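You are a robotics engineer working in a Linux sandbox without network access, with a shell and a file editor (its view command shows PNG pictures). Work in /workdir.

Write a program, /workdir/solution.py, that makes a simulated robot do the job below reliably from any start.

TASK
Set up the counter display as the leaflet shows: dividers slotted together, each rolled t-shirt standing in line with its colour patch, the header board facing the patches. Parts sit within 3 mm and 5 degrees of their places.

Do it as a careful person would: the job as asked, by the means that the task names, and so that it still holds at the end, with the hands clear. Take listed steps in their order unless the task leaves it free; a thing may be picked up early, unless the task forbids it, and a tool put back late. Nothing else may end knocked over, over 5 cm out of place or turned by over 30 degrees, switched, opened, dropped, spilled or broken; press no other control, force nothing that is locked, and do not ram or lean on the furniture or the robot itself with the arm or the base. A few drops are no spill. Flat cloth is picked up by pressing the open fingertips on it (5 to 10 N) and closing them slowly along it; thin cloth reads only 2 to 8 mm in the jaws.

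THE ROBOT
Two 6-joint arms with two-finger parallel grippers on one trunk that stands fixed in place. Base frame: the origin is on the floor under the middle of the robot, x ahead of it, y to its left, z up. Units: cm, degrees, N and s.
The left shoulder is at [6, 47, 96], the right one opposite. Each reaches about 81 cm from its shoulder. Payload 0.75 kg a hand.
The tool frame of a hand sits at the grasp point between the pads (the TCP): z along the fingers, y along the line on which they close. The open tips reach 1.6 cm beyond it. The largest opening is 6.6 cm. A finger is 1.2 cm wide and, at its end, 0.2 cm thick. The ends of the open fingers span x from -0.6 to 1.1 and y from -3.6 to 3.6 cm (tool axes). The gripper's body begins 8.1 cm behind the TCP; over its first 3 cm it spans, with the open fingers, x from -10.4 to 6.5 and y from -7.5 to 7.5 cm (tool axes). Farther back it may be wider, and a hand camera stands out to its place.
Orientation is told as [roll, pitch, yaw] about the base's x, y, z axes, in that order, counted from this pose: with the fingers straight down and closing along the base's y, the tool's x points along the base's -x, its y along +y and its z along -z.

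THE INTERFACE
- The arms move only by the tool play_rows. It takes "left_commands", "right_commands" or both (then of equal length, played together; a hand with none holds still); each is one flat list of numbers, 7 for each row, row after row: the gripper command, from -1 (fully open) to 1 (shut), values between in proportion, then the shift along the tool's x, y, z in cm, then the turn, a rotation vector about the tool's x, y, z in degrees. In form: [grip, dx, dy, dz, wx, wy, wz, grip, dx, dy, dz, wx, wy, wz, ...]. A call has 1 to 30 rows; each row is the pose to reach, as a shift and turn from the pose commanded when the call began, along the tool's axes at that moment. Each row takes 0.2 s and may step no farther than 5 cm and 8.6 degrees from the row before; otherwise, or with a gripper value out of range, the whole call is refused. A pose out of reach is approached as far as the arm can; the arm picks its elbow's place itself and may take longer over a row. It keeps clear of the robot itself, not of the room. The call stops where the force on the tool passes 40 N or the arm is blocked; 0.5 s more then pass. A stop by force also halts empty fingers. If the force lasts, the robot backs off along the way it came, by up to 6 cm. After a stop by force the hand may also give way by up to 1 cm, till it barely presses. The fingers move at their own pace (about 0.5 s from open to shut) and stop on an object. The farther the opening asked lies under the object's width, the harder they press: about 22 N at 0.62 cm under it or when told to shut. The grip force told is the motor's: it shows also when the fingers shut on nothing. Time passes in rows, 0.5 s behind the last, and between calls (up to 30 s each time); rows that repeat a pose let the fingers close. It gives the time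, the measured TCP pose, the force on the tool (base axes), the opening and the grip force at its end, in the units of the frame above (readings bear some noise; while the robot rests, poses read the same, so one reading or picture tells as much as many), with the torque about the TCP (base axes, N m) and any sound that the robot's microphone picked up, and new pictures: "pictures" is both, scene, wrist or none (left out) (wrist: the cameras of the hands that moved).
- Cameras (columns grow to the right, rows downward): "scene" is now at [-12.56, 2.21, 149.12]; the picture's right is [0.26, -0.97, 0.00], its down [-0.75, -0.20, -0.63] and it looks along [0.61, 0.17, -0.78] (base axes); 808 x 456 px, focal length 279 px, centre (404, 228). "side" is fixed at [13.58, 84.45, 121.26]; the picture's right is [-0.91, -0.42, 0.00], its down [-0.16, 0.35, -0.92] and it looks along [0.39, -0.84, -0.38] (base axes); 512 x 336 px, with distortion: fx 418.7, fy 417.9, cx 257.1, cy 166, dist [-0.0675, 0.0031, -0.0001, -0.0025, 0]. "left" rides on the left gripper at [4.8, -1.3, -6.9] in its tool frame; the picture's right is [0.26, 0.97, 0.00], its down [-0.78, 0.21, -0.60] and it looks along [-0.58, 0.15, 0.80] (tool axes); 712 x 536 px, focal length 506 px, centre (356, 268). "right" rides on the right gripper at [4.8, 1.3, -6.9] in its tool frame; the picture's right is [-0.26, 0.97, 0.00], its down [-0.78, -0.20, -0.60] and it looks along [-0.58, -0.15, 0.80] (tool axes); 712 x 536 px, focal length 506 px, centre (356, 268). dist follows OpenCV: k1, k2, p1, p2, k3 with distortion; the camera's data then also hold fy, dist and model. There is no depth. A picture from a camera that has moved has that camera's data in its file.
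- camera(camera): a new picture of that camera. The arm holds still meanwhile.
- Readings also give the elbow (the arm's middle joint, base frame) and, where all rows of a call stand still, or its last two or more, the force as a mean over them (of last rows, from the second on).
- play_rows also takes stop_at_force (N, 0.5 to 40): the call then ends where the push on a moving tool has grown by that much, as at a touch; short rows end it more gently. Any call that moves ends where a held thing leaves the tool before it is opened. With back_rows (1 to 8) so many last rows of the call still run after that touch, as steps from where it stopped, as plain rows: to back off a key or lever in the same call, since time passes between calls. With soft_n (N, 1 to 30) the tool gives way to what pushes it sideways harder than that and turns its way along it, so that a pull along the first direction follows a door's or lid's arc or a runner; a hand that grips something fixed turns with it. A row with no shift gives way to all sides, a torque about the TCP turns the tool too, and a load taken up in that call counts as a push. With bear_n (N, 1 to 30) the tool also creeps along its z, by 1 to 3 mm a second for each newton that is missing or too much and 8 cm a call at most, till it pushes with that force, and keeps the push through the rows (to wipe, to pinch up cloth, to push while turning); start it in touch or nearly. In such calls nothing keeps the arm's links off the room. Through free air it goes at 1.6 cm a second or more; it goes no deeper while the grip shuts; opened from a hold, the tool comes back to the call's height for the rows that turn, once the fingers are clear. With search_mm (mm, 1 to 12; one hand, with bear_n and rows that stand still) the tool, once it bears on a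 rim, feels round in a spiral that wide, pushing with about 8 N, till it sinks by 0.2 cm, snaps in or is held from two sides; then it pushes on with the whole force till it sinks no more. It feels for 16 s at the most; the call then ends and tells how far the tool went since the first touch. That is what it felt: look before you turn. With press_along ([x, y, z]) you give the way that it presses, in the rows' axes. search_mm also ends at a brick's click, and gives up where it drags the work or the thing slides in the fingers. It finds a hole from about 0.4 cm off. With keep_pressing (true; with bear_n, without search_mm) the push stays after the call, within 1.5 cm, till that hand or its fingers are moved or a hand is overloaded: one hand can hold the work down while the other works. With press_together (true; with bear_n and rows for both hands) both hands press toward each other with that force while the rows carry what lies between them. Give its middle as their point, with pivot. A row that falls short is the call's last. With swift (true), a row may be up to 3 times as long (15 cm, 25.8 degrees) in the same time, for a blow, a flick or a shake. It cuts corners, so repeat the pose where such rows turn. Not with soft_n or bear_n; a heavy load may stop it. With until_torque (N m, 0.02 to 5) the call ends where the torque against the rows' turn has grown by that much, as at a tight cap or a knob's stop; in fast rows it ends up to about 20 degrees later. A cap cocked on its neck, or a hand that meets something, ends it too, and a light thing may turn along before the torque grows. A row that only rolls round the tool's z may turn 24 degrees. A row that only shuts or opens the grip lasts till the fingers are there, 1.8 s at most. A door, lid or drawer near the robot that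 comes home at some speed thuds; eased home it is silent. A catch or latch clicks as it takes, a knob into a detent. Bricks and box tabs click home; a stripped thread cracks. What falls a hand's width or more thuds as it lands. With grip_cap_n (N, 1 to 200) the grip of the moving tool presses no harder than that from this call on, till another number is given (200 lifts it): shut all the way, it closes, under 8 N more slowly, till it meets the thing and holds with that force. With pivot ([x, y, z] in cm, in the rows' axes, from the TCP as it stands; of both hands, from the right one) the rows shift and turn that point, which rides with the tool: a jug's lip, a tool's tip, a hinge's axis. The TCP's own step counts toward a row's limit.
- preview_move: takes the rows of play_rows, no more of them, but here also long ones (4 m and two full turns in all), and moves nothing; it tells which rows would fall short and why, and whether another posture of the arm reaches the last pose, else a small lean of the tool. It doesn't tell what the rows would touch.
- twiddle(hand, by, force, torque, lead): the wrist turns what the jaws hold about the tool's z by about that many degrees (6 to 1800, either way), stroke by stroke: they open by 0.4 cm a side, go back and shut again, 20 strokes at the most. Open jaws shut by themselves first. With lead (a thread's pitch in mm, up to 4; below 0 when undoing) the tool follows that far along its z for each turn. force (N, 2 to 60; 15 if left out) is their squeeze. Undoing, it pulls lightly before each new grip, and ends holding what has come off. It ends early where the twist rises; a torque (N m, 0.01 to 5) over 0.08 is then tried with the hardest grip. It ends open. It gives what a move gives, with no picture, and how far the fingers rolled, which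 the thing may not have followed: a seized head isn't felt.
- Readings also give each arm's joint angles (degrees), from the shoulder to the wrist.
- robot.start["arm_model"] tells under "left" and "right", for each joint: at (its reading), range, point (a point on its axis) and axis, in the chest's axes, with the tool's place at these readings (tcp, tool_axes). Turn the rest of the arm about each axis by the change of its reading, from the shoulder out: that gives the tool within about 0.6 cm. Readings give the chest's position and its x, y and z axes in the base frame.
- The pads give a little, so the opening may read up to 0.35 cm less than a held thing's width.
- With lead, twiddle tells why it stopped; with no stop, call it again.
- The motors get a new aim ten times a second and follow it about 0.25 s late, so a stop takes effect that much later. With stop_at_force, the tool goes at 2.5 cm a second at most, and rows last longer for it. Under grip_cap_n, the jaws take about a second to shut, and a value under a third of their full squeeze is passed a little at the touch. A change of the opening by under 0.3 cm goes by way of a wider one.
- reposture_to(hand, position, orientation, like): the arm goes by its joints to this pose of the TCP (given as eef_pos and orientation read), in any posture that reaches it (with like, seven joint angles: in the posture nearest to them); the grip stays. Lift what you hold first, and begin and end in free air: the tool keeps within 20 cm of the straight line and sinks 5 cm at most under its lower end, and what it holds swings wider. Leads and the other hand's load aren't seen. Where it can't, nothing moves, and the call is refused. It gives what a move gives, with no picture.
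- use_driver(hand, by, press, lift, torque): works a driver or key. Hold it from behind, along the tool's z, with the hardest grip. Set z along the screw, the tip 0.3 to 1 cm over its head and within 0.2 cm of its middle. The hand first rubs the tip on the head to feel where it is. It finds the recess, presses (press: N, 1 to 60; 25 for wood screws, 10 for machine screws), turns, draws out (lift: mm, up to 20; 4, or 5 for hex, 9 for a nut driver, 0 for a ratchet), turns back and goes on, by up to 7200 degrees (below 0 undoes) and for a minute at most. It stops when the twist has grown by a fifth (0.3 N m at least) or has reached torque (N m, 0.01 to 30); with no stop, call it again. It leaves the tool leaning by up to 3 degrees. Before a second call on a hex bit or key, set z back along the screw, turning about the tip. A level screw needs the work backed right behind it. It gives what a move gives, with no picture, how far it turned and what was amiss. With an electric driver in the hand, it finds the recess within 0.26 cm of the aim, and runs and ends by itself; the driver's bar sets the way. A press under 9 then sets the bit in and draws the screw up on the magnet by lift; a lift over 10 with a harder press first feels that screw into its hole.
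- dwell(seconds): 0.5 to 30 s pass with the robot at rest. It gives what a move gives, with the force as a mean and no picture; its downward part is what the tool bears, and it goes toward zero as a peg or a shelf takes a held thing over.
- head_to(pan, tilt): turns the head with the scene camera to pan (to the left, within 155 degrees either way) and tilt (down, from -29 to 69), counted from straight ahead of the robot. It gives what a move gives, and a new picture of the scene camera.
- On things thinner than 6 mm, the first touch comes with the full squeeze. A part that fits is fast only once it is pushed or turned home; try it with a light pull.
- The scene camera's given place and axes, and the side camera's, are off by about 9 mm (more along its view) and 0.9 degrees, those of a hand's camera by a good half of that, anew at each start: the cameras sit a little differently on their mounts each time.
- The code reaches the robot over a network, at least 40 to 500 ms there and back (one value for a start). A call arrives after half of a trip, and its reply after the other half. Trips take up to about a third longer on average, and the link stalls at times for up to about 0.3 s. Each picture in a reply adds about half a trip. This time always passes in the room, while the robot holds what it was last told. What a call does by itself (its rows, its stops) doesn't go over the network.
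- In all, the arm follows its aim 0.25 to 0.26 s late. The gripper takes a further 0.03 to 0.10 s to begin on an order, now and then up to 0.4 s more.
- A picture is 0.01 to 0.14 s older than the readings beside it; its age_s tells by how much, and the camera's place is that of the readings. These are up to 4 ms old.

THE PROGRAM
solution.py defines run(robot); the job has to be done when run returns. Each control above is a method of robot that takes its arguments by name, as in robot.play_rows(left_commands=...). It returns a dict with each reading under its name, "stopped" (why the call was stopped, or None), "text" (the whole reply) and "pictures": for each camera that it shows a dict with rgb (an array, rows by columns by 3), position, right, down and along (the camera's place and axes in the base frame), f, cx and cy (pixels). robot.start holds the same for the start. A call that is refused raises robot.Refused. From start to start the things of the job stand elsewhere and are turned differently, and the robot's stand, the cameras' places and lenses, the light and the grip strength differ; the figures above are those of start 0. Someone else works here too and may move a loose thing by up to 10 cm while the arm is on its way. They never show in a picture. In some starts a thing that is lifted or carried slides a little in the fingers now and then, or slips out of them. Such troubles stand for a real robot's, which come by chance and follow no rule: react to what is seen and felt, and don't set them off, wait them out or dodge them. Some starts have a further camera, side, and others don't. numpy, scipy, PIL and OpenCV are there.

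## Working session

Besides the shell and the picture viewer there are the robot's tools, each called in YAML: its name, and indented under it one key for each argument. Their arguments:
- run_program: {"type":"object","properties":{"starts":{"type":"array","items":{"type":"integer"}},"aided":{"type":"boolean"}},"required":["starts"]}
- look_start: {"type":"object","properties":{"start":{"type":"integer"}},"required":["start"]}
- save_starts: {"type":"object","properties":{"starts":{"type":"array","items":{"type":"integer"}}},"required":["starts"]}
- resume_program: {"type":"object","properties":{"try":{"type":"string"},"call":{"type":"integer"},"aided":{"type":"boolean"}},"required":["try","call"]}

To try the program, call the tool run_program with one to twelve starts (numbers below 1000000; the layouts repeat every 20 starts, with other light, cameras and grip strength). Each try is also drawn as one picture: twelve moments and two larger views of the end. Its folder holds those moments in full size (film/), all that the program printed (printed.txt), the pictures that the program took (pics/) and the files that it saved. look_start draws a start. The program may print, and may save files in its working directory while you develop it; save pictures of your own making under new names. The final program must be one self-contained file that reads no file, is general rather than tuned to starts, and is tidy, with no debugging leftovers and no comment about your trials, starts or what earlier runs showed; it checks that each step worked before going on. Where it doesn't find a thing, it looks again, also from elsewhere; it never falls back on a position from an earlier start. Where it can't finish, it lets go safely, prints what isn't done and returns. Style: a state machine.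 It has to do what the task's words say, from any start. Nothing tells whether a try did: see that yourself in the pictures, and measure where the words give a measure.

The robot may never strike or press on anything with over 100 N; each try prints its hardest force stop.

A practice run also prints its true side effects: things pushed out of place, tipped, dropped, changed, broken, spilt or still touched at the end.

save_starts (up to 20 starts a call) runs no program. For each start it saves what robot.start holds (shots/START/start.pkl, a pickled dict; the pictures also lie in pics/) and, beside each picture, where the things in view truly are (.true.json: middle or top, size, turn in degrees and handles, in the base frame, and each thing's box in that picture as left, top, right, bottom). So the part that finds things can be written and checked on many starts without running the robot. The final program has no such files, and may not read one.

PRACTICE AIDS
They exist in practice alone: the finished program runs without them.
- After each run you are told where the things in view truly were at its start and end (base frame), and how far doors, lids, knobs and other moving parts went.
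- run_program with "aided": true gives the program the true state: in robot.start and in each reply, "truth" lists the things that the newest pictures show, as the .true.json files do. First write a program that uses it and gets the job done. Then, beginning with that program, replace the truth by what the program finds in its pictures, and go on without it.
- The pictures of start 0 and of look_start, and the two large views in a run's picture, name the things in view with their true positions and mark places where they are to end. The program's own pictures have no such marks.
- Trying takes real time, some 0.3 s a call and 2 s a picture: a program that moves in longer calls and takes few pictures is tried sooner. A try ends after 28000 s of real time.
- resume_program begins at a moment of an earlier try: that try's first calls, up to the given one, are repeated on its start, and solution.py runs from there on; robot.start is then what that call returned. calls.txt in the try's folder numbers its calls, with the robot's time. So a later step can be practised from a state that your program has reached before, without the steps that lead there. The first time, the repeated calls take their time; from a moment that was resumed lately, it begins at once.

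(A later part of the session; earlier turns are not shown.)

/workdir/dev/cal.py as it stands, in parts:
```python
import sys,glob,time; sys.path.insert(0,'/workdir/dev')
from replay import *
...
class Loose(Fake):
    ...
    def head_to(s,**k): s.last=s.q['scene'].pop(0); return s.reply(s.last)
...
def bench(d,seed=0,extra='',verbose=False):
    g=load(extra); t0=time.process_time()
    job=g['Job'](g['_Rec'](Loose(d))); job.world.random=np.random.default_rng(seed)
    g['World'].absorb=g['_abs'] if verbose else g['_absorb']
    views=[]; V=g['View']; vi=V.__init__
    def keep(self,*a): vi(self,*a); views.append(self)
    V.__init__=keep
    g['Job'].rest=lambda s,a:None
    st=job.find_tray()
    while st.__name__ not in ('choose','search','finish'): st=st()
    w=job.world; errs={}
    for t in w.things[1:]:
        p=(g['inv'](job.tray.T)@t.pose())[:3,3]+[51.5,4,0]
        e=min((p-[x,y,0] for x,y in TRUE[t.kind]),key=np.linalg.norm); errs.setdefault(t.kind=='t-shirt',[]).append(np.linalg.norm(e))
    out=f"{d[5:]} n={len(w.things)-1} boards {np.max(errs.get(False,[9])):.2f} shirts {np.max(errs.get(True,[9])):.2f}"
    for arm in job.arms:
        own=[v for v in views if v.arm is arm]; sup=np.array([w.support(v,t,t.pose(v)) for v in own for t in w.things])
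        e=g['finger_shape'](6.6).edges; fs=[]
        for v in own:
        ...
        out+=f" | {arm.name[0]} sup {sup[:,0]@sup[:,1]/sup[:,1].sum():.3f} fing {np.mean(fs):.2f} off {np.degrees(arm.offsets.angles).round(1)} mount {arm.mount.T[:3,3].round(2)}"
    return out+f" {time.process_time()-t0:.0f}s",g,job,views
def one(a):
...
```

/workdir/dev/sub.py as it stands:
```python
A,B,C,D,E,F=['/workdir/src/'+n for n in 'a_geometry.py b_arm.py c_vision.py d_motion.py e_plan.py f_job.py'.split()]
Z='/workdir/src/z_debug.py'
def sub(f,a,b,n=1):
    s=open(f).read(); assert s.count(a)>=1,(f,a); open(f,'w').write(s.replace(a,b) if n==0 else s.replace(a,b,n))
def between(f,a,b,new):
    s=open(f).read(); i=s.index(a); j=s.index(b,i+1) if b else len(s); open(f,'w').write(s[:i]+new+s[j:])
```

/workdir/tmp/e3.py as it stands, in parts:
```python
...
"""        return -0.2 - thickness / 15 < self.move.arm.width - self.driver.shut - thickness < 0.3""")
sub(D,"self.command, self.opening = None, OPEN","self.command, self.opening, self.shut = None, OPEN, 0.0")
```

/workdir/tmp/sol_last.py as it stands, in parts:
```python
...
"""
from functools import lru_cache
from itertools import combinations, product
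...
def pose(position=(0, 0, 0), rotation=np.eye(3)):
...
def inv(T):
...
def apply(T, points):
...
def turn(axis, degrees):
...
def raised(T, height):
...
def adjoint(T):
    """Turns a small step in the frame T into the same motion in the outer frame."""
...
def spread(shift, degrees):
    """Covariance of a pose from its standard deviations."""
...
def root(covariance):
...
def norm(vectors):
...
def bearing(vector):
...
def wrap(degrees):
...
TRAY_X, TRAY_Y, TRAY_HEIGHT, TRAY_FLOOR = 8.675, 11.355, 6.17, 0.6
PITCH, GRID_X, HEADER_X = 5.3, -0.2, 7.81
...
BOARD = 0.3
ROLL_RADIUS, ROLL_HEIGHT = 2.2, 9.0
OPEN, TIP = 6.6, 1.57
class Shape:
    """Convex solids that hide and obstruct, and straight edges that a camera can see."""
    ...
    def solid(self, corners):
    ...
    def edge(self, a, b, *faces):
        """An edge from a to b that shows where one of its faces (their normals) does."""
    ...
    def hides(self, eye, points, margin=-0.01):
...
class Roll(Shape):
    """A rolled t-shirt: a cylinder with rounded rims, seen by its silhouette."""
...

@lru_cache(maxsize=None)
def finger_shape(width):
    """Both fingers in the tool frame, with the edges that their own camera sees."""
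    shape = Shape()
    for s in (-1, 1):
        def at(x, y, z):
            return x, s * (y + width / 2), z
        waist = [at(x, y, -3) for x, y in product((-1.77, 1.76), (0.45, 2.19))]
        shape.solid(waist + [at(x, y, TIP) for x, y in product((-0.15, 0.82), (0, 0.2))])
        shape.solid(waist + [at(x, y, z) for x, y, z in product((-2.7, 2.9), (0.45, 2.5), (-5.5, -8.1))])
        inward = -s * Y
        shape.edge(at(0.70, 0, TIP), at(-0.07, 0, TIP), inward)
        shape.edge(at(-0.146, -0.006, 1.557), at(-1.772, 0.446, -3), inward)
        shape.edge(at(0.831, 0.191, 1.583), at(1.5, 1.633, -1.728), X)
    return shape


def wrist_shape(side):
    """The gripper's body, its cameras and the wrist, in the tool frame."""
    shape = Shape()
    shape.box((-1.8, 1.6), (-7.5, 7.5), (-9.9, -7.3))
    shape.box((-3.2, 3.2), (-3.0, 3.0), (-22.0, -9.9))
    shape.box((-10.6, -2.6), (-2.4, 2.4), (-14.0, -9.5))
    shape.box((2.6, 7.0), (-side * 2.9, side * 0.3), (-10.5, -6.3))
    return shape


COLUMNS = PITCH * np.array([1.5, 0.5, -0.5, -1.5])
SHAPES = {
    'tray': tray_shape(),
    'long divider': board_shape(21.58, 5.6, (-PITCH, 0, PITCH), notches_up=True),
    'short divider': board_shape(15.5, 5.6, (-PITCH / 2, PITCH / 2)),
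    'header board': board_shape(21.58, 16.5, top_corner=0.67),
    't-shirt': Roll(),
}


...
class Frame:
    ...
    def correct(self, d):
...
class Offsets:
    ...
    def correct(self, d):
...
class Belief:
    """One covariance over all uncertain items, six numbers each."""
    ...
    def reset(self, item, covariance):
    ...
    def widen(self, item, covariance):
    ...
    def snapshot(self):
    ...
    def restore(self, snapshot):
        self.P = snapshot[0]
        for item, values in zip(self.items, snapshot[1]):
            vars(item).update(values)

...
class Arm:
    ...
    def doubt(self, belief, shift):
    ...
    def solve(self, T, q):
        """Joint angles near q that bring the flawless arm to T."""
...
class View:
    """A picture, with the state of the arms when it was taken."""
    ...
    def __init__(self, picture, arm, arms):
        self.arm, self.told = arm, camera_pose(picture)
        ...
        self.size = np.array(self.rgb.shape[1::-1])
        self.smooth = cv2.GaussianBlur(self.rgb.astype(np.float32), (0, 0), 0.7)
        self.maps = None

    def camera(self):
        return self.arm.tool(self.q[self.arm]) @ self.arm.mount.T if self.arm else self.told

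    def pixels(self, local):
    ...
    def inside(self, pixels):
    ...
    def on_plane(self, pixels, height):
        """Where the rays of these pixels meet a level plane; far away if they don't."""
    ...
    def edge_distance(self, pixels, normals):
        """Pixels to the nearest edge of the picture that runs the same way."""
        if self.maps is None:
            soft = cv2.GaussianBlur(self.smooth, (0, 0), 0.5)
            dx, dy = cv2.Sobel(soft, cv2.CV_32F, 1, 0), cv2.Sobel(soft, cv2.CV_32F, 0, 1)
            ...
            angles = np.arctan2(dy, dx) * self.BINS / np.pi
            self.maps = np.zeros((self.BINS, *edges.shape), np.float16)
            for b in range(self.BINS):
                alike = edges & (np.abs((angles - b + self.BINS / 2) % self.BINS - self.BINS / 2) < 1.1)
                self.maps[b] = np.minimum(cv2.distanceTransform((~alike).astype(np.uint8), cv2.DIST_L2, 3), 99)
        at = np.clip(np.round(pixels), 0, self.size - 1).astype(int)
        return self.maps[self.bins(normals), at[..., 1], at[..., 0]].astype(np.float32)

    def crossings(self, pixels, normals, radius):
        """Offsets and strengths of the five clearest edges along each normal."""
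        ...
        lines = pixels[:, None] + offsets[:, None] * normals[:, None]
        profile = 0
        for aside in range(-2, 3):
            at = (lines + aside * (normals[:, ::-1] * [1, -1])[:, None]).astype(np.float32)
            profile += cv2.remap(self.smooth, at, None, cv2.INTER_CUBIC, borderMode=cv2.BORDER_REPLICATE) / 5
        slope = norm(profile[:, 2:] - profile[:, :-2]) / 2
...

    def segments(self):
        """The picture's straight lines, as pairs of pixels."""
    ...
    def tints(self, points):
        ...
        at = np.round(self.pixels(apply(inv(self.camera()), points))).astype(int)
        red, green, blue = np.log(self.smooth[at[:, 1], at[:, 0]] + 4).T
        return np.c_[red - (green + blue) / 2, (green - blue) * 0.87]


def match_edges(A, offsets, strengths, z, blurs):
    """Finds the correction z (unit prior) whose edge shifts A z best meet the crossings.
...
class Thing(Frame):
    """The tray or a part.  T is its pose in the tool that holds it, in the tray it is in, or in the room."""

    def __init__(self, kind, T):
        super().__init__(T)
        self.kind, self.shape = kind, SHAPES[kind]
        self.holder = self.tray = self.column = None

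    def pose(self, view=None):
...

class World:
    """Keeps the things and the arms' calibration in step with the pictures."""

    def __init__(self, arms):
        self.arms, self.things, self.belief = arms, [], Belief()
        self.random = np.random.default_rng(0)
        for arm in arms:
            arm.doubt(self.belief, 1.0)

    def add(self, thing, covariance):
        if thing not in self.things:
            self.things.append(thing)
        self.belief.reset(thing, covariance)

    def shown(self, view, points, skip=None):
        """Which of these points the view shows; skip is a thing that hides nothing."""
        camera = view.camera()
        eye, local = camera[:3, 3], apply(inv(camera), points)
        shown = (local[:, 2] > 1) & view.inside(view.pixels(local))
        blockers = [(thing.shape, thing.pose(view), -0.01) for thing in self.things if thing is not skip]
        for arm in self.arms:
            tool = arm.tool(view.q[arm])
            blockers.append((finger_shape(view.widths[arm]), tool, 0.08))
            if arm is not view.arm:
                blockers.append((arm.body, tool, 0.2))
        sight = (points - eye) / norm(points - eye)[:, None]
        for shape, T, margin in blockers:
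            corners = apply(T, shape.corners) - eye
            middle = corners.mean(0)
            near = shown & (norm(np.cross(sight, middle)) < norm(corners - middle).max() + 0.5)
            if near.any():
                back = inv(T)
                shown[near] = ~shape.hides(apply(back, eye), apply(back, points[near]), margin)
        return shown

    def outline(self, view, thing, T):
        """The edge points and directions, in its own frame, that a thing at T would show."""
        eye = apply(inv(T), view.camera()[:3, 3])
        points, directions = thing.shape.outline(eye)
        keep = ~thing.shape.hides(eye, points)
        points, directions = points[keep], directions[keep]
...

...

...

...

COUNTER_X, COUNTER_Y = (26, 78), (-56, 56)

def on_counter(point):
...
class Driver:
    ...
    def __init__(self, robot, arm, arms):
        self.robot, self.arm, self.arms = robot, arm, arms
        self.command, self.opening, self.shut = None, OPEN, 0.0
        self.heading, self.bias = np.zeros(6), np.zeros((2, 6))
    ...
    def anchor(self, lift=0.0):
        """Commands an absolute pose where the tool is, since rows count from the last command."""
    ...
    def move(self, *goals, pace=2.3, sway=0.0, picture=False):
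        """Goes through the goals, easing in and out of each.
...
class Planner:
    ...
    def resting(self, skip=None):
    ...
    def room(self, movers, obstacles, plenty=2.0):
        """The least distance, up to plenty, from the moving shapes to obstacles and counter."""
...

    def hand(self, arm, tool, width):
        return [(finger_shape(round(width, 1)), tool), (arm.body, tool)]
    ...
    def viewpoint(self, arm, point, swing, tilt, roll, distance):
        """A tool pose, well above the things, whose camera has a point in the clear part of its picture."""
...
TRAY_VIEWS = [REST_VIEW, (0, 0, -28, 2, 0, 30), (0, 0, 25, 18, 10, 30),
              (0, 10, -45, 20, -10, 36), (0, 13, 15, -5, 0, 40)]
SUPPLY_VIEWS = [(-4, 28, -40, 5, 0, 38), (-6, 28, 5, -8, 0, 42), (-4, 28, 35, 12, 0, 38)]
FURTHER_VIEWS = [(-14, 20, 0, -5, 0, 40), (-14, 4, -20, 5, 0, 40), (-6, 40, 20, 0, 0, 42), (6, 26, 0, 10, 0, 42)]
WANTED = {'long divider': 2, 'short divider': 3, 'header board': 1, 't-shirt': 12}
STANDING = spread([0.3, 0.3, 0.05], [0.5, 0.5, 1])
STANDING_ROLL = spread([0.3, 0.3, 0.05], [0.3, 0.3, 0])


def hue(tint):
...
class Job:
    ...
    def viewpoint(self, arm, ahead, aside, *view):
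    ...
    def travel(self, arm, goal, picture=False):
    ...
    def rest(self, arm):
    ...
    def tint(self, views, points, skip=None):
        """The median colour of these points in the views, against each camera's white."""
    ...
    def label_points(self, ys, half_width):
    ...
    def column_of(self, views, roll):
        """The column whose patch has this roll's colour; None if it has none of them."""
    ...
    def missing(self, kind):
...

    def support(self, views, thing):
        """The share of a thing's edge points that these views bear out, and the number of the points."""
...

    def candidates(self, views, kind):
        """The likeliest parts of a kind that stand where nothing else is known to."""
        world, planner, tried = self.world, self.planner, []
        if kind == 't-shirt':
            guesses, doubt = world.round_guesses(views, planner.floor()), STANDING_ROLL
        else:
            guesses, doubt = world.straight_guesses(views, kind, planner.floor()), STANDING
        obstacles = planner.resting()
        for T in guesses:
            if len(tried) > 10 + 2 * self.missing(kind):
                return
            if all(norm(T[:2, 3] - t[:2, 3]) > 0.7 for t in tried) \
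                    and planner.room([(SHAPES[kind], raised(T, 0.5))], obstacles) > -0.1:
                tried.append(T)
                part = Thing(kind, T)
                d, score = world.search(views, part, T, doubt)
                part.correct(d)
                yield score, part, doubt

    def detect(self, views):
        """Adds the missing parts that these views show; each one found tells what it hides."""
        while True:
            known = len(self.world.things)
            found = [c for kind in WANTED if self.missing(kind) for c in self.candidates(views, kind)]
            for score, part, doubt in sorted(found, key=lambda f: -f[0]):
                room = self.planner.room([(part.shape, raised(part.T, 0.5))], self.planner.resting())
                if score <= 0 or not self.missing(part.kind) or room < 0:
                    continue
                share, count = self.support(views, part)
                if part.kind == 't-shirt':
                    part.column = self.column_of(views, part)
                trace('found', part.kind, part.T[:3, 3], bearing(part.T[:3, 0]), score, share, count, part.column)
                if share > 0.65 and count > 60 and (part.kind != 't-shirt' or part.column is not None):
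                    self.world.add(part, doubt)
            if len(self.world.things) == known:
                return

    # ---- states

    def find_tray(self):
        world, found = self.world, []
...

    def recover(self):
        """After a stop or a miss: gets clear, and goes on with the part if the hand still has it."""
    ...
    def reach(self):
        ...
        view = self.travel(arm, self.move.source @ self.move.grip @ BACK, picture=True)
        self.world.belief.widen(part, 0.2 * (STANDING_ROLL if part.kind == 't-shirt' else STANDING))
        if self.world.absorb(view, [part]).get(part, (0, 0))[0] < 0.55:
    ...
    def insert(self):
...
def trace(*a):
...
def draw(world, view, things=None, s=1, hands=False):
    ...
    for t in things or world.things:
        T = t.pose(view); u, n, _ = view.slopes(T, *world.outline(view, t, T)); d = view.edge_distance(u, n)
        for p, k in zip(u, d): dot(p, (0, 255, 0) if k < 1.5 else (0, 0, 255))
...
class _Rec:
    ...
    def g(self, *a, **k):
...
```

```bash
cd /workdir; cp -r src bak/v2; cat > tmp/e4.py <<'EOF'
import sys; sys.path.insert(0,'/workdir/dev')
from sub import *
# geometry: finger edges as their own shape
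between(A,"@lru_cache(maxsize=None)\ndef finger_shape","def wrist_shape",'''@lru_cache(maxsize=None)
def finger_shape(width):
    """Both fingers, in the tool frame."""
    shape = Shape()
    for s in (-1, 1):
        def at(xs, ys, zs):
            return [(x, s * (y + width / 2), z) for x, y, z in product(xs, ys, zs)]
        waist = at((-1.77, 1.76), (0.45, 2.19), [-3])
        shape.solid(waist + at((-0.15, 0.82), (0, 0.2), [TIP]))
        shape.solid(waist + at((-2.7, 2.9), (0.45, 2.5), (-5.5, -8.1)))
    return shape


def finger_edges():
    """The edges of the open fingers that their own camera sees."""
    shape = Shape()
    for s in (-1, 1):
        def at(x, y, z):
            return x, s * (y + OPEN / 2), z
        shape.edge(at(0.70, 0, TIP), at(-0.07, 0, TIP), -s * Y)
        shape.edge(at(-0.146, -0.006, 1.557), at(-1.772, 0.446, -3), -s * Y)
        shape.edge(at(0.831, 0.191, 1.583), at(1.5, 1.633, -1.728), X)
    return shape


''')
sub(A,"    't-shirt': Roll(),\n","    't-shirt': Roll(),\n    'fingers': finger_edges(),\n")
sub(B,"        self.P = snapshot[0]\n","        self.P = snapshot[0].copy()\n")
# views: less memory
sub(C,"""        self.smooth = cv2.GaussianBlur(self.rgb.astype(np.float32), (0, 0), 0.7)
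        self.maps = None
""","""        self.maps = None

    def smooth(self, blur=0.7):
        return cv2.GaussianBlur(self.rgb.astype(np.float32), (0, 0), blur)
""")
sub(C,"soft = cv2.GaussianBlur(self.smooth, (0, 0), 0.5)","soft = self.smooth(0.86)")
sub(C,"*edges.shape), np.float16)","*edges.shape), np.uint8)")
sub(C,"np.minimum(cv2.distanceTransform((~alike).astype(np.uint8), cv2.DIST_L2, 3), 99)","np.minimum(10 * cv2.distanceTransform((~alike).astype(np.uint8), cv2.DIST_L2, 3) + 0.5, 255)")
sub(C,"at[..., 0]].astype(np.float32)","at[..., 0]] * np.float32(0.1)")
sub(C,"        profile = 0\n","        profile, smooth = 0, self.smooth()\n")
sub(C,"cv2.remap(self.smooth, at","cv2.remap(smooth, at")
sub(C,"np.log(self.smooth[at","np.log(self.smooth()[at")
sub(C,"""    def __init__(self, kind, T):
        super().__init__(T)
        self.kind, self.shape = kind, SHAPES[kind]
        self.holder = self.tray = self.column = None
""","""    def __init__(self, kind, T, holder=None):
        super().__init__(T)
        self.kind, self.shape = kind, SHAPES[kind]
        self.holder, self.tray, self.column = holder, None, None
""")
between(C,"class World:","COUNTER_X, COUNTER_Y",'''class World:
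    """Keeps the things and the arms' calibration in step with the pictures."""

    def __init__(self, arms):
        self.arms, self.things, self.belief = arms, [], Belief()
        self.fingers = {arm: Thing('fingers', np.eye(4), arm) for arm in arms}
        self.random = np.random.default_rng(0)
        for arm in arms:
            arm.doubt(self.belief, 1.0)
            self.belief.reset(self.fingers[arm], spread(0, 0))

    def add(self, thing, covariance):
        if thing not in self.things:
            self.things.append(thing)
        self.belief.reset(thing, covariance)

    def shown(self, view, points, skip=None):
        """Which of these points the view shows; skip is a thing that hides nothing."""
        camera = view.camera()
        eye, local = camera[:3, 3], apply(inv(camera), points)
        shown = (local[:, 2] > 1) & view.inside(view.pixels(local))
        blockers = [(thing.shape, thing.pose(view), -0.01) for thing in self.things if thing is not skip]
        for arm in self.arms:
            tool = arm.tool(view.q[arm])
            if skip is not self.fingers[arm]:
                blockers.append((finger_shape(view.widths[arm]), tool, 0.08))
            if arm is not view.arm:
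                blockers.append((arm.body, tool, 0.2))
        sight = (points - eye) / norm(points - eye)[:, None]
        for shape, T, margin in blockers:
            corners = apply(T, shape.corners) - eye
            middle = corners.mean(0)
            near = shown & (norm(np.cross(sight, middle)) < norm(corners - middle).max() + 0.5)
            if near.any():
                back = inv(T)
                shown[near] = ~shape.hides(apply(back, eye), apply(back, points[near]), margin)
        return shown

    def outline(self, view, thing):
        """A thing's pose, and in its own frame the edge points and directions that the view shows."""
        T = thing.pose(view)
        eye = apply(inv(T), view.camera()[:3, 3])
        points, directions = thing.shape.outline(eye)
        keep = ~thing.shape.hides(eye, points)
        points, directions = points[keep], directions[keep]
        keep = self.shown(view, apply(T, points), thing)
        return T, points[keep], directions[keep]

    def in_view(self, view):
        things = self.things + [self.fingers[view.arm]] * (view.widths[view.arm] > OPEN - 0.05)
        return [thing for thing in things if len(self.outline(view, thing)[1]) >= 12]

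    def support(self, views, thing):
        """The share of a thing's edge points that lie on edges of the pictures, and their number."""
        misses = np.concatenate([view.edge_distance(*view.slopes(*self.outline(view, thing))[:2]) for view in views])
        return (misses < 1.5).sum() / max(len(misses), 1), len(misses)

    def rater(self, views, thing):
        """A function that rates small steps of a thing, and how its edges feel these steps."""
        seen, feel = [], np.zeros((6, 6))
        for view in views:
            T, points, directions = self.outline(view, thing)
            stride = len(points) // 130 + 1
            points, directions = points[::stride], directions[::stride]
            if len(points):
                _, normals, slopes = view.slopes(T, points, directions)
                seen.append((view, inv(view.camera()) @ T, points, normals, stride))
                J = slopes @ adjoint(T)
                feel += J.T @ J / len(J)

        def rate(steps, blur):
            turns, score = Rotation.from_rotvec(steps[:, 3:]).as_matrix(), np.zeros(len(steps))
            for view, M, points, normals, stride in seen:
                local = points @ (M[:3, :3] @ turns).transpose(0, 2, 1) + apply(M, steps[:, :3])[:, None]
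                pixels = view.pixels(local)
                nearness = np.exp(-0.5 * (view.edge_distance(pixels, normals) / blur) ** 2)
                score += stride * ((nearness - 0.4) * view.inside(pixels)).sum(1)
            return score
        return rate, feel / max(len(seen), 1)

    def search(self, views, thing, covariance):
        """The step of a thing, within this covariance, that suits the views best, and its score."""
        rate, feel = self.rater(views, thing)
        L = root(covariance)
        feel, unit = L.T @ feel @ L, np.eye(L.shape[1])
        draws = int(np.clip(40 * np.sqrt(np.linalg.det(feel / 25 + unit)), 300, 60000))
        z = self.random.normal(size=(draws, len(unit)))
        z[0] = 0
        for blur in (6, 5, 4, 3, 2, 1.4, 1):
            score = np.concatenate([rate(part @ L.T, blur) for part in np.array_split(z, len(z) // 1000 + 1)])
            score -= 0.5 * (z * z).sum(1)
            best = z[np.argsort(-score)[:int(np.sqrt(len(z)) / 4)]]
            near = root(np.linalg.inv(feel / (0.6 * blur) ** 2 + unit))
            z = np.repeat(best, 70, axis=0)
            z = np.vstack([best, z + self.random.normal(size=z.shape) @ near.T])
        return L @ best[0], score.max()

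    def settle(self, views, thing, covariance):
        """Moves a guessed thing to where it suits the views best, and returns its score."""
        found, score = self.search(views, thing, covariance)
        thing.correct(found)
        return score

    def drift(self, view, thing):
        """How a thing moves against the view's camera with each correction of the belief."""
        belief, arm = self.belief, view.arm
        motion = -arm.motion(belief, view.q[arm]) - belief.motion(arm.mount, adjoint(view.camera()))
        if thing.holder:
            motion += thing.holder.motion(belief, view.q[thing.holder])
        if thing.tray:
            motion += belief.motion(thing.tray, adjoint(thing.tray.T))
        return motion + belief.motion(thing, adjoint(thing.pose(view)))

    def lock_on(self, views, thing):
        """The correction that puts a thing where it matches the views best, if it may be pixels away."""
        drift = adjoint(inv(thing.pose(views[0]))) @ self.drift(views[0], thing)
        covariance = drift @ self.belief.P @ drift.T
        if np.trace(self.rater(views, thing)[1] @ covariance) < 2.5 ** 2:
            return np.zeros(len(self.belief.P))
        found, _ = self.search(views, thing, 1.7 * covariance)
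        return self.belief.P @ drift.T @ np.linalg.pinv(covariance, 1e-9) @ found

    def edge_rows(self, view, things):
        """Pixels, normals and dependence on the belief of these things' edge points."""
        rows = []
        for thing in things:
            pixels, normals, slopes = view.slopes(*self.outline(view, thing))
            rows.append((pixels, normals, slopes @ self.drift(view, thing)))
        return [np.concatenate(a) for a in zip(*rows)]

    def fit(self, view, things, first=()):
        belief = self.belief
        L = root(belief.P)
        z = np.zeros(L.shape[1])
        for thing in [t for t in first if t in things]:
            change = self.lock_on([view], thing)
            belief.correct(change)
            z += np.linalg.lstsq(L, change, rcond=None)[0]
        for radius, blurs in ((6, (2, 1.5, 1.2, 1)), (3, (1, 0.7, 0.7)), (3, (0.7, 0.7))):
            pixels, normals, J = self.edge_rows(view, things) if things else [[]] * 3
            if len(pixels) == 0:
                return
            better, information = match_edges(J @ L, *view.crossings(pixels, normals, radius), z, blurs)
            belief.correct(L @ (better - z))
            z = better
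        belief.P = L @ np.linalg.solve(information, L.T)

    def absorb(self, view, first=(), enough=0.55):
        """Corrects the belief by a view, locking on to the things in first beforehand.

        Returns the support of each thing in view; one with too little has corrected nothing."""
        belief = self.belief
        for arm in self.arms:
            belief.reset(arm.jitter, spread(0.03, 0.04))
        belief.widen(view.arm.offsets, np.eye(6) * np.radians(0.01) ** 2)
        things, seen = self.in_view(view), {}
        while things:
            before = belief.snapshot()
            self.fit(view, things, first)
            seen.update({thing: self.support([view], thing) for thing in things})
            if all(seen[thing][0] >= enough for thing in things):
                break
            belief.restore(before)
            things = [thing for thing in things if seen[thing][0] >= enough]
        for arm in self.arms:
            arm.jitter.T = np.eye(4)
        return seen

    def best_of(self, attempts, views, thing):
        """Makes each attempt from the same belief, and keeps the one that suits a thing best."""
        start, results = self.belief.snapshot(), []
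        for attempt in attempts:
            self.belief.restore(start)
            attempt()
            results.append((self.support(views, thing)[0], self.belief.snapshot()))
        support, best = max(results, key=lambda result: result[0])
        self.belief.restore(best)
        trace('best of', thing.kind, [r[0] for r in results])
        return support

    def calibrate(self, views, tray):
        """Places a hand's camera by the fingers, then its arm by the tray.  Returns the lesser support."""
        fingers = self.fingers[views[0].arm]

        def by_fingers():
            self.belief.correct(self.lock_on(views, fingers))
            for view in views[:3]:
                self.fit(view, [fingers])

        def by_tray(first):
            for view in views[first:] + views[:first]:
                self.absorb(view, [tray], enough=0.65)
        return min(self.best_of([by_fingers] * 3, views, fingers),
                   self.best_of([partial(by_tray, first) for first in range(4)], views, tray))

    def straight_guesses(self, views, kind, floor):
        """Upright boards or trays whose top runs along a line of a picture, best first."""
        shape, guesses = SHAPES[kind], []
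        sides = [pose(s * TRAY_X * X) for s in (-1, 1)] if kind == 'tray' else [np.eye(4)]
        for view in views:
            ends = view.on_plane(view.segments().reshape(-1, 2), floor + shape.height).reshape(-1, 2, 3)
            for a, b in ends:
                middle, spare = (a + b) / 2, shape.length - norm(b - a)
                if -2 < spare < shape.length - 4 and on_counter(middle):
                    T = pose([*middle[:2], floor]) @ turn(Z, wrap(2 * (bearing(b - a) - 90)) / 2)
                    slides = np.outer(np.linspace(-1, 1, 61) * (spare / 2 + 1), np.eye(6)[1])
                    guesses += [self.guess([view], Thing(kind, T @ side), slides) for side in sides]
        return ranked(guesses)

    def round_guesses(self, views, floor):
        """Standing rolls wherever the views show something like one, best first."""
        shifts = np.array([(x, y, 0, 0, 0, 0) for x, y in product(np.arange(-2, 2.1, 0.25), repeat=2)])
        spots = product(np.arange(*COUNTER_X, 4), np.arange(*COUNTER_Y, 4))
        return ranked([self.guess(views, Thing('t-shirt', pose([x, y, floor])), shifts) for x, y in spots])

    def guess(self, views, thing, steps):
        scores = self.rater(views, thing)[0](steps, 2)
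        thing.correct(steps[scores.argmax()])
        return scores.max(), thing


def ranked(scored):
    return [thing for score, thing in sorted(scored, key=lambda entry: -entry[0]) if score > 0]


''')
sub(A,"from functools import lru_cache","from functools import lru_cache, partial")
between(F,"    def support(self, views, thing):","    def recover",'''    def candidates(self, views, kind):
        """The likeliest parts of a kind that stand where nothing else is known to, with their scores."""
        world, floor, tried = self.world, self.planner.floor(), []
        guesses = world.round_guesses(views, floor) if kind == 't-shirt' else world.straight_guesses(views, kind, floor)
        for part in guesses:
            if len(tried) > 6 + 2 * self.missing(kind):
                return
            if all(norm(part.T[:2, 3] - spot) > 0.7 for spot in tried) and self.planner.room_for(part) > -0.1:
                tried.append(part.T[:2, 3])
                yield world.settle(views, part, standing(kind)), part

    def detect(self, views):
        """Adds the missing parts that these views show; each one found tells what it hides."""
        world, known = self.world, 0
        while len(world.things) > known:
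            known = len(world.things)
            for part in ranked([c for kind in WANTED if self.missing(kind) for c in self.candidates(views, kind)]):
                if not self.missing(part.kind) or self.planner.room_for(part) < 0:
                    continue
                share, count = world.support(views, part)
                if part.kind == 't-shirt':
                    part.column = self.column_of(views, part)
                trace('found', part.kind, part.T[:3, 3], bearing(part.T[:3, 0]), share, count, part.column)
                if share > 0.65 and count > 60 and (part.kind != 't-shirt' or part.column is not None):
                    world.add(part, standing(part.kind))

    def best_tray(self, views, floors, doubt):
        """The pose at which the tray matches these views best, or None."""
        world = self.world
        trays = [tray for floor in floors for tray in world.straight_guesses(views, 'tray', floor)[:6 // len(floors)]]
        trays = ranked([(world.settle(views, tray, doubt), tray) for tray in trays])
        return next((tray.T for tray in trays if world.support(views, tray)[0] > 0.65), None)

    # ---- states

    def find_tray(self):
        for driver in self.drivers.values():
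            driver.anchor()
        for pan in (0, 25, -25):
            view = View(self.robot.head_to(pan=pan, tilt=50)['pictures']['scene'], None, self.arms)
            T = self.best_tray([view], (70, 76, 82), spread([2, 0.8, 2.5], [0, 0, 2]))
            if T is not None:
                self.tray.T = T
                self.world.add(self.tray, spread(2, [0, 0, 1.5]))
                return self.survey
        return None

    def survey(self):
        world, views, supply = self.world, [], []
        for arm in self.arms:
            self.rest(arm)
        for arm in self.arms:
            views += [self.travel(arm, self.viewpoint(arm, *spec), picture=True) for spec in TRAY_VIEWS]
            world.calibrate(views[-len(TRAY_VIEWS):], self.tray)
            for spec in SUPPLY_VIEWS:
                views.append(self.travel(arm, self.viewpoint(arm, *spec), picture=True))
                world.absorb(views[-1], [self.tray], enough=0.68)
            supply += views[-len(SUPPLY_VIEWS):]
            self.rest(arm)
        for arm in self.arms:
            own = [view for view in views if view.arm is arm]
            self.white[arm] = self.tint(own, self.label_points(PITCH * np.arange(-1, 2), 0.3))
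        self.patch_hues = np.array([hue(self.tint(views, self.label_points([y], 1.3))) for y in COLUMNS])
        self.detect(supply)
        world.belief.reset(self.tray, spread(0, 0))
        for arm in self.arms:
            arm.doubt(world.belief, 2.0)
        for view in views:
            world.absorb(view)
        self.ground = ConvexHull(np.vstack([apply(t.T, t.shape.corners)[:, :2] for t in world.things])).equations
        return self.search if any(map(self.missing, WANTED)) else self.choose

    def locate_tray(self, views):
        """Finds the tray anew on the counter, and with it what it holds."""
        world, tray, things = self.world, self.tray, self.world.things
        world.things = [t for t in things if t is not tray and not t.tray]
        T = self.best_tray(views, [self.planner.floor()], spread([0.5, 0.5, 0], [0, 0, 2]))
        world.things = things
        if T is not None:
            tray.T = T
            world.belief.reset(tray, spread([0.2, 0.2, 0], [0, 0, 0.6]))

    def search(self):
        """Looks the counter over, forgets what is no longer where it was, and finds what is missing."""
        world, views = self.world, []
        self.troubles += 1
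        if self.troubles > 3:
            return self.finish
        for arm in self.arms:
            self.rest(arm)
        self.robot.head_to(pan=0, tilt=50)
        for arm in self.arms:
            for spec in TRAY_VIEWS[:3] + SUPPLY_VIEWS + FURTHER_VIEWS:
                views.append(self.travel(arm, self.viewpoint(arm, *spec), picture=True))
                world.belief.widen(self.tray, spread([0.08, 0.08, 0], [0, 0, 0.25]))
                share, count = world.absorb(views[-1], [self.tray]).get(self.tray, (0, 0))
                if share < 0.55 and spec in TRAY_VIEWS:
                    self.locate_tray(views[-1:])
                    world.absorb(views[-1], [self.tray])
            self.rest(arm)
        for thing in world.things[1:]:
            share, count = world.support(views, thing)
            trace('check', thing.kind, thing.pose()[:3, 3], share, count)
            if share < 0.5 and count > 100 and not thing.holder:
                world.things.remove(thing)
        self.detect(views)
        if self.part and self.part.holder and self.part in world.things:
            return self.carry
        return self.finish if any(map(self.missing, WANTED)) else self.choose

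    def holds(self):
        """Whether the jaws are as far apart as the part is thick."""
        thickness = 2 * ROLL_RADIUS if self.part.kind == 't-shirt' else BOARD
        return -0.2 - thickness / 15 < self.move.arm.width - thickness < 0.3

''')
sub(F,'''STANDING = spread([0.3, 0.3, 0.05], [0.5, 0.5, 1])
STANDING_ROLL = spread([0.3, 0.3, 0.05], [0.3, 0.3, 0])
''','''

def standing(kind):
    """How well the pose of a part is known when it has just been found standing."""
    return spread([0.3, 0.3, 0.05], [0.3, 0.3, 0] if kind == 't-shirt' else [0.5, 0.5, 1])
''')
sub(F,"0.2 * (STANDING_ROLL if part.kind == 't-shirt' else STANDING)","0.2 * standing(part.kind)")
sub(D,"self.command, self.opening, self.shut = None, OPEN, 0.0","self.command, self.opening = None, OPEN")
sub(E,"    def hand(self, arm",'''    def room_for(self, part):
        return self.room([(part.shape, raised(part.pose(), 0.5))], self.resting(part))

    def hand(self, arm''')
sub(Z,"T = t.pose(view); u, n, _ = view.slopes(T, *world.outline(view, t, T))","u, n, _ = view.slopes(*world.outline(view, t))")
sub('/workdir/dev/cal.py',"w.support(v,t,t.pose(v))","w.support([v],t)")
sub('/workdir/dev/cal.py',"e=g['finger_shape'](6.6).edges","e=g['SHAPES']['fingers'].edges")
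sub('/workdir/dev/cal.py','''    return out+f" {time''','''    out+=''.join('\\n     '+l for l in g['_OUT'] if 'best of' in l)
    return out+f" {time''')
EOF
python tmp/e4.py;export OMP_NUM_THREADS=1 OPENBLAS_NUM_THREADS=1; time python dev/cal.py 0 '009_*'
```

```text
009_start24 n=18 boards 0.08 shirts 0.05 | l sup 0.909 fing 0.95 off [-0.  -0.3 -0.5 -1.4 -1.  -2.1] mount [ 4.93 -1.07 -6.9 ] | r sup 0.887 fing 0.96 off [-0.1  0.5 -0.1  2.  -0.3 -0. ] mount [ 4.29  0.77 -6.71]
       8 best of fingers [0.92 0.92 0.92]
       8 best of tray [0.92 0.92 0.92 0.92]
      16 best of fingers [0.96 0.96 0.96]
      16 best of tray [0.88 0.88 0.89 0.88] 31s
009_start25 n=18 boards 0.09 shirts 0.07 | l sup 0.864 fing 0.92 off [ 0.1 -0.1 -0.2  0.5 -1.1 -2.5] mount [ 3.92 -1.11 -6.55] | r sup 0.899 fing 0.94 off [-0.1  0.1  0.2 -0.8  0.9  2.8] mount [ 4.06  1.02 -6.32]
       8 best of fingers [0.91 0.91 0.91]
       8 best of tray [0.87 0.87 0.87 0.87]
      17 best of fingers [0.93 0.93 0.93]
      17 best of tray [0.90 0.90 0.90 0.90] 30s
009_start26 n=18 boards 0.06 shirts 0.06 | l sup 0.836 fing 0.93 off [ 0.2 -0.4 -0.4 -3.4  4.1 -3.4] mount [ 5.04 -1.53 -7.41] | r sup 0.854 fing 0.95 off [-0.2 -0.5  0.3  3.4  0.6  2.8] mount [ 4.59  0.89 -6.86]
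       8 best of fingers [0.93 0.93 0.93]
       8 best of tray [0.83 0.81 0.73 0.79]
      17 best of fingers [0.96 0.96 0.96]
      17 best of tray [0.81 0.86 0.86 0.86] 39s
009_start27 n=18 boards 0.05 shirts 0.06 | l sup 0.895 fing 0.92 off [ 0.3 -0.2  0.3 -1.5 -2.1  3.7] mount [ 4.92 -1.08 -6.73] | r sup 0.890 fing 0.95 off [-0.1  0.2 -0.1 -0.6  1.5 -2.7] mount [ 5.22  1.31 -7.45]
       8 best of fingers [0.93 0.94 0.93]
       8 best of tray [0.91 0.90 0.91 0.90]
      16 best of fingers [0.96 0.96 0.96]
      16 best of tray [0.89 0.89 0.89 0.89] 38s
009_start28 n=18 boards 0.07 shirts 0.05 | l sup 0.897 fing 0.92 off [-0.7  0.4  0.1  4.3 -0.2 -3. ] mount [ 4.72 -0.94 -5.79] | r sup 0.762 fing 0.92 off [ 0.   0.3 -0.3  1.1 -4.3  2.1] mount [ 4.61  1.26 -6.58]
       8 best of fingers [0.93 0.93 0.93]
       8 best of tray [0.92 0.54 0.91 0.92]
      16 best of fingers [0.93 0.93 0.93]
      16 best of tray [0.77 0.44 0.85 0.67] 40s
009_start29 n=18 boards 0.07 shirts 0.06 | l sup 0.875 fing 0.91 off [ 0.3  0.3 -0.7 -2.4 -0.9 -1.7] mount [ 4.69 -1.81 -6.93] | r sup 0.891 fing 0.93 off [-0.   0.  -0.1 -0.6  1.1 -2.5] mount [ 4.72  1.22 -7.39]
       8 best of fingers [0.89 0.89 0.89]
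       8 best of tray [0.88 0.88 0.88 0.88]
      16 best of fingers [0.94 0.93 0.94]
      16 best of tray [0.89 0.89 0.89 0.89] 40s
009_start30 n=18 boards 0.07 shirts 0.06 | l sup 0.902 fing 0.94 off [ 0.2 -0.2 -0.3 -1.7 -1.8  0.9] mount [ 5.24 -1.58 -7.54] | r sup 0.870 fing 0.90 off [-0.  -0.2  0.2  0.2 -0.9 -1.2] mount [ 4.37  1.27 -7.06]
       9 best of fingers [0.93 0.93 0.94]
       9 best of tray [0.90 0.91 0.90 0.90]
      18 best of fingers [0.89 0.89 0.89]
      18 best of tray [0.86 0.53 0.86 0.86] 35s
009_start32 n=18 boards 0.08 shirts 0.05 | l sup 0.875 fing 0.94 off [ 0.1 -0.5  0.3 -1.1 -1.2 -0.5] mount [ 4.83 -1.21 -6.67] | r sup 0.867 fing 0.92 off [ 0.2  0.2 -0.1 -2.5  0.7  0.9] mount [ 4.1   0.73 -6.84]
       9 best of fingers [0.93 0.93 0.93]
       9 best of tray [0.89 0.89 0.89 0.89]
      17 best of fingers [0.92 0.92 0.92]
      17 best of tray [0.87 0.87 0.87 0.87] 35s
009_start33 n=18 boards 0.07 shirts 0.07 | l sup 0.914 fing 0.96 off [-0.2  0.3  0.   2.5 -0.3  2.1] mount [ 4.96 -0.88 -7.55] | r sup 0.904 fing 0.94 off [ 0.2  0.3  0.3 -1.9  0.4 -0.3] mount [ 5.22  1.76 -7.41]
       9 best of fingers [0.95 0.95 0.95]
       9 best of tray [0.92 0.92 0.92 0.92]
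      17 best of fingers [0.94 0.94 0.94]
      17 best of tray [0.90 0.87 0.90 0.90] 41s
009_start34 n=18 boards 0.07 shirts 0.04 | l sup 0.907 fing 0.65 off [ 0.1 -0.3 -0.3 -2.8 -1.9  0.3] mount [ 5.06 -0.44 -6.81] | r sup 0.867 fing 0.94 off [ 0.2 -0.5 -0.1 -1.  -3.2  0.9] mount [ 4.78  1.23 -7.16]
       8 best of fingers [0.94 0.94 0.94]
       8 best of tray [0.92 0.92 0.92 0.92]
      16 best of fingers [0.95 0.94 0.94]
      16 best of tray [0.85 0.85 0.86 0.86] 42s
009_start35 n=18 boards 0.07 shirts 0.08 | l sup 0.913 fing 0.52 off [ 0.2  0.3  0.2 -1.7  0.9  2.6] mount [ 4.21 -1.1  -6.41] | r sup 0.904 fing 0.95 off [ 0.2 -0.  -0.2 -3.1  0.3  2.3] mount [ 5.24  1.27 -7.49]
       9 best of fingers [0.94 0.94 0.94]
       9 best of tray [0.92 0.92 0.92 0.92]
      17 best of fingers [0.95 0.95 0.95]
      17 best of tray [0.91 0.91 0.91 0.91] 32s
real	3m42.539s
user	6m43.148s
sys	0m5.129s
```

```bash
cd /workdir; cat > dev/v4.py <<'EOF'
import sys; sys.path.insert(0,'/workdir/dev')
from cal import *
out,g,job,views=bench('runs/009_start'+sys.argv[1],0,'',True)
print('\n'.join(l[:150] for l in g['_OUT'] if 'found' not in l and (' %s '%sys.argv[2] in l or 'best' in l)))
w=job.world
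for v in views:
    if v.arm and v.arm.name[0]==sys.argv[2]:
        print(v.call,[round(w.support([v],t)[0],2) for t in (job.tray,w.fingers[v.arm])])
        cv2.imwrite('tmp/c%s_%02d.jpg'%(sys.argv[1],v.call),g['draw'](w,v,w.things+[w.fingers[v.arm]]))
EOF
rm -f tmp/c28_* tmp/c35_*; python dev/v4.py 28 r > tmp/o1 & python dev/v4.py 35 l > tmp/o2; wait; cat tmp/o1; tail -18 tmp/o2;  python tmp/mont.py tmp/m.png 3 0.75 0 $(ls tmp/c28_* | head -5) $(ls tmp/c35_* | head -1)
```

```text
  8 best of fingers [0.93 0.93 0.93]
  8 best of tray [0.92 0.54 0.91 0.92]
 16 best of fingers [0.93 0.93 0.93]
 16  look 12 r cam 0.96 tr:0.92/912 [0.17 0.15 0.27 0.00 0.00 0.17] 0.3s
 16  look 13 r cam 0.22 tr:0.84/885 [0.07 0.10 0.07 0.00 0.00 0.08] 0.2s
 16  look 14 r cam 0.15 tr:0.93/783 [0.06 0.02 0.07 0.00 0.00 0.09] 0.2s
 16  look 15 r cam 0.00 tr:0.59/915 0.2s
 16  look 16 r cam 0.02 tr:0.67/492 0.3s
 16  look 13 r cam 1.11 tr:0.76/590 [-0.62 -0.82 -0.40 0.00 0.00 -0.47] 0.6s
 16  look 14 r cam 0.00 tr:0.61/798 0.3s
 16  look 15 r cam 1.23 tr:0.71/916 [0.23 0.58 -1.91 0.00 0.00 -0.58] 0.2s
 16  look 16 r cam 0.00 tr:0.52/494 0.3s
 16  look 12 r cam 0.00 tr:0.49/925 0.3s
 16  look 14 r cam 0.99 tr:0.93/783 [0.26 0.21 0.29 0.00 0.00 0.25] 0.9s
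 16  look 15 r cam 0.21 tr:0.80/915 [-0.10 0.00 -0.31 0.00 0.00 -0.14] 0.5s
 16  look 16 r cam 0.21 tr:0.89/500 [0.20 0.02 0.11 0.00 0.00 0.14] 0.2s
 16  look 12 r cam 0.15 tr:0.92/912 [-0.10 -0.03 0.04 0.00 0.00 -0.08] 0.2s
 16  look 13 r cam 0.03 tr:0.84/885 [0.04 0.05 0.07 0.00 0.00 0.04] 0.2s
 16  look 15 r cam 0.80 tr:0.80/915 [0.22 0.01 0.19 0.00 0.00 0.27] 0.3s
 16  look 16 r cam 0.35 tr:0.89/500 [0.19 0.13 -0.08 0.00 0.00 0.21] 0.2s
 16  look 12 r cam 0.00 tr:0.52/911 0.4s
 16  look 13 r cam 0.31 tr:0.86/884 [0.16 0.14 -0.15 0.00 0.00 0.05] 0.3s
 16  look 14 r cam 0.01 tr:0.51/761 0.2s
 16 best of tray [0.77 0.44 0.85 0.67]
 17  look 17 r cam 0.10 tr:0.82/915 0.6s
 18  look 18 r cam 0.02 tr:0.91/260 0.3s
 19  look 19 r cam 0.06 tr:0.85/163 0.4s
 19  look 12 r cam 0.09 tr:0.92/912 sh:0.54/46 1.7s
 19  look 13 r cam 0.11 tr:0.84/885 1.1s
 19  look 14 r cam 0.03 tr:0.93/784 0.6s
 19  look 15 r cam 0.11 tr:0.63/854 lo:0.42/209 lo:0.49/202 sh:0.47/116 sh:0.40/161 sh:0.52/161 he:0.40/252 t-1:0.25/81 t-3:0.47/40 t-3:0.59/102 t-0:0
 19  look 16 r cam 0.11 tr:0.89/499 1.1s
 19  look 17 r cam 0.16 tr:0.87/850 1.0s
 19  look 18 r cam 0.03 tr:0.92/259 1.0s
 19  look 19 r cam 0.02 tr:0.85/163 0.7s
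12 [np.float64(0.92), np.float64(0.91)]
13 [np.float64(0.75), np.float64(0.95)]
14 [np.float64(0.57), np.float64(0.84)]
15 [np.float64(0.55), np.float64(0.98)]
16 [np.float64(0.88), np.float64(0.95)]
17 [np.float64(0.7), np.float64(0.98)]
18 [np.float64(0.86), np.float64(0.93)]
19 [np.float64(0.81), np.float64(0.79)]
 17 best of fingers [0.95 0.95 0.95]
 17 best of tray [0.91 0.91 0.91 0.91]
 20  look 4 l cam 0.04 tr:0.92/912 0.9s
 20  look 5 l cam 0.03 tr:0.92/512 0.6s
 20  look 6 l cam 0.17 tr:0.96/772 0.3s
 20  look 7 l cam 0.07 tr:0.88/648 1.2s
 20  look 9 l cam 0.02 tr:0.92/635 0.5s
 20  look 10 l cam 0.02 tr:0.91/915 0.7s
 20  look 11 l cam 0.03 tr:0.84/220 0.7s
 20  look 12 l cam 0.01 tr:0.91/78 0.5s
4 [np.float64(0.93), np.float64(0.46)]
5 [np.float64(0.92), np.float64(0.51)]
6 [np.float64(0.95), np.float64(0.46)]
7 [np.float64(0.87), np.float64(0.51)]
9 [np.float64(0.92), np.float64(0.61)]
10 [np.float64(0.91), np.float64(0.51)]
11 [np.float64(0.85), np.float64(0.51)]
12 [np.float64(0.91), np.float64(0.51)]
```

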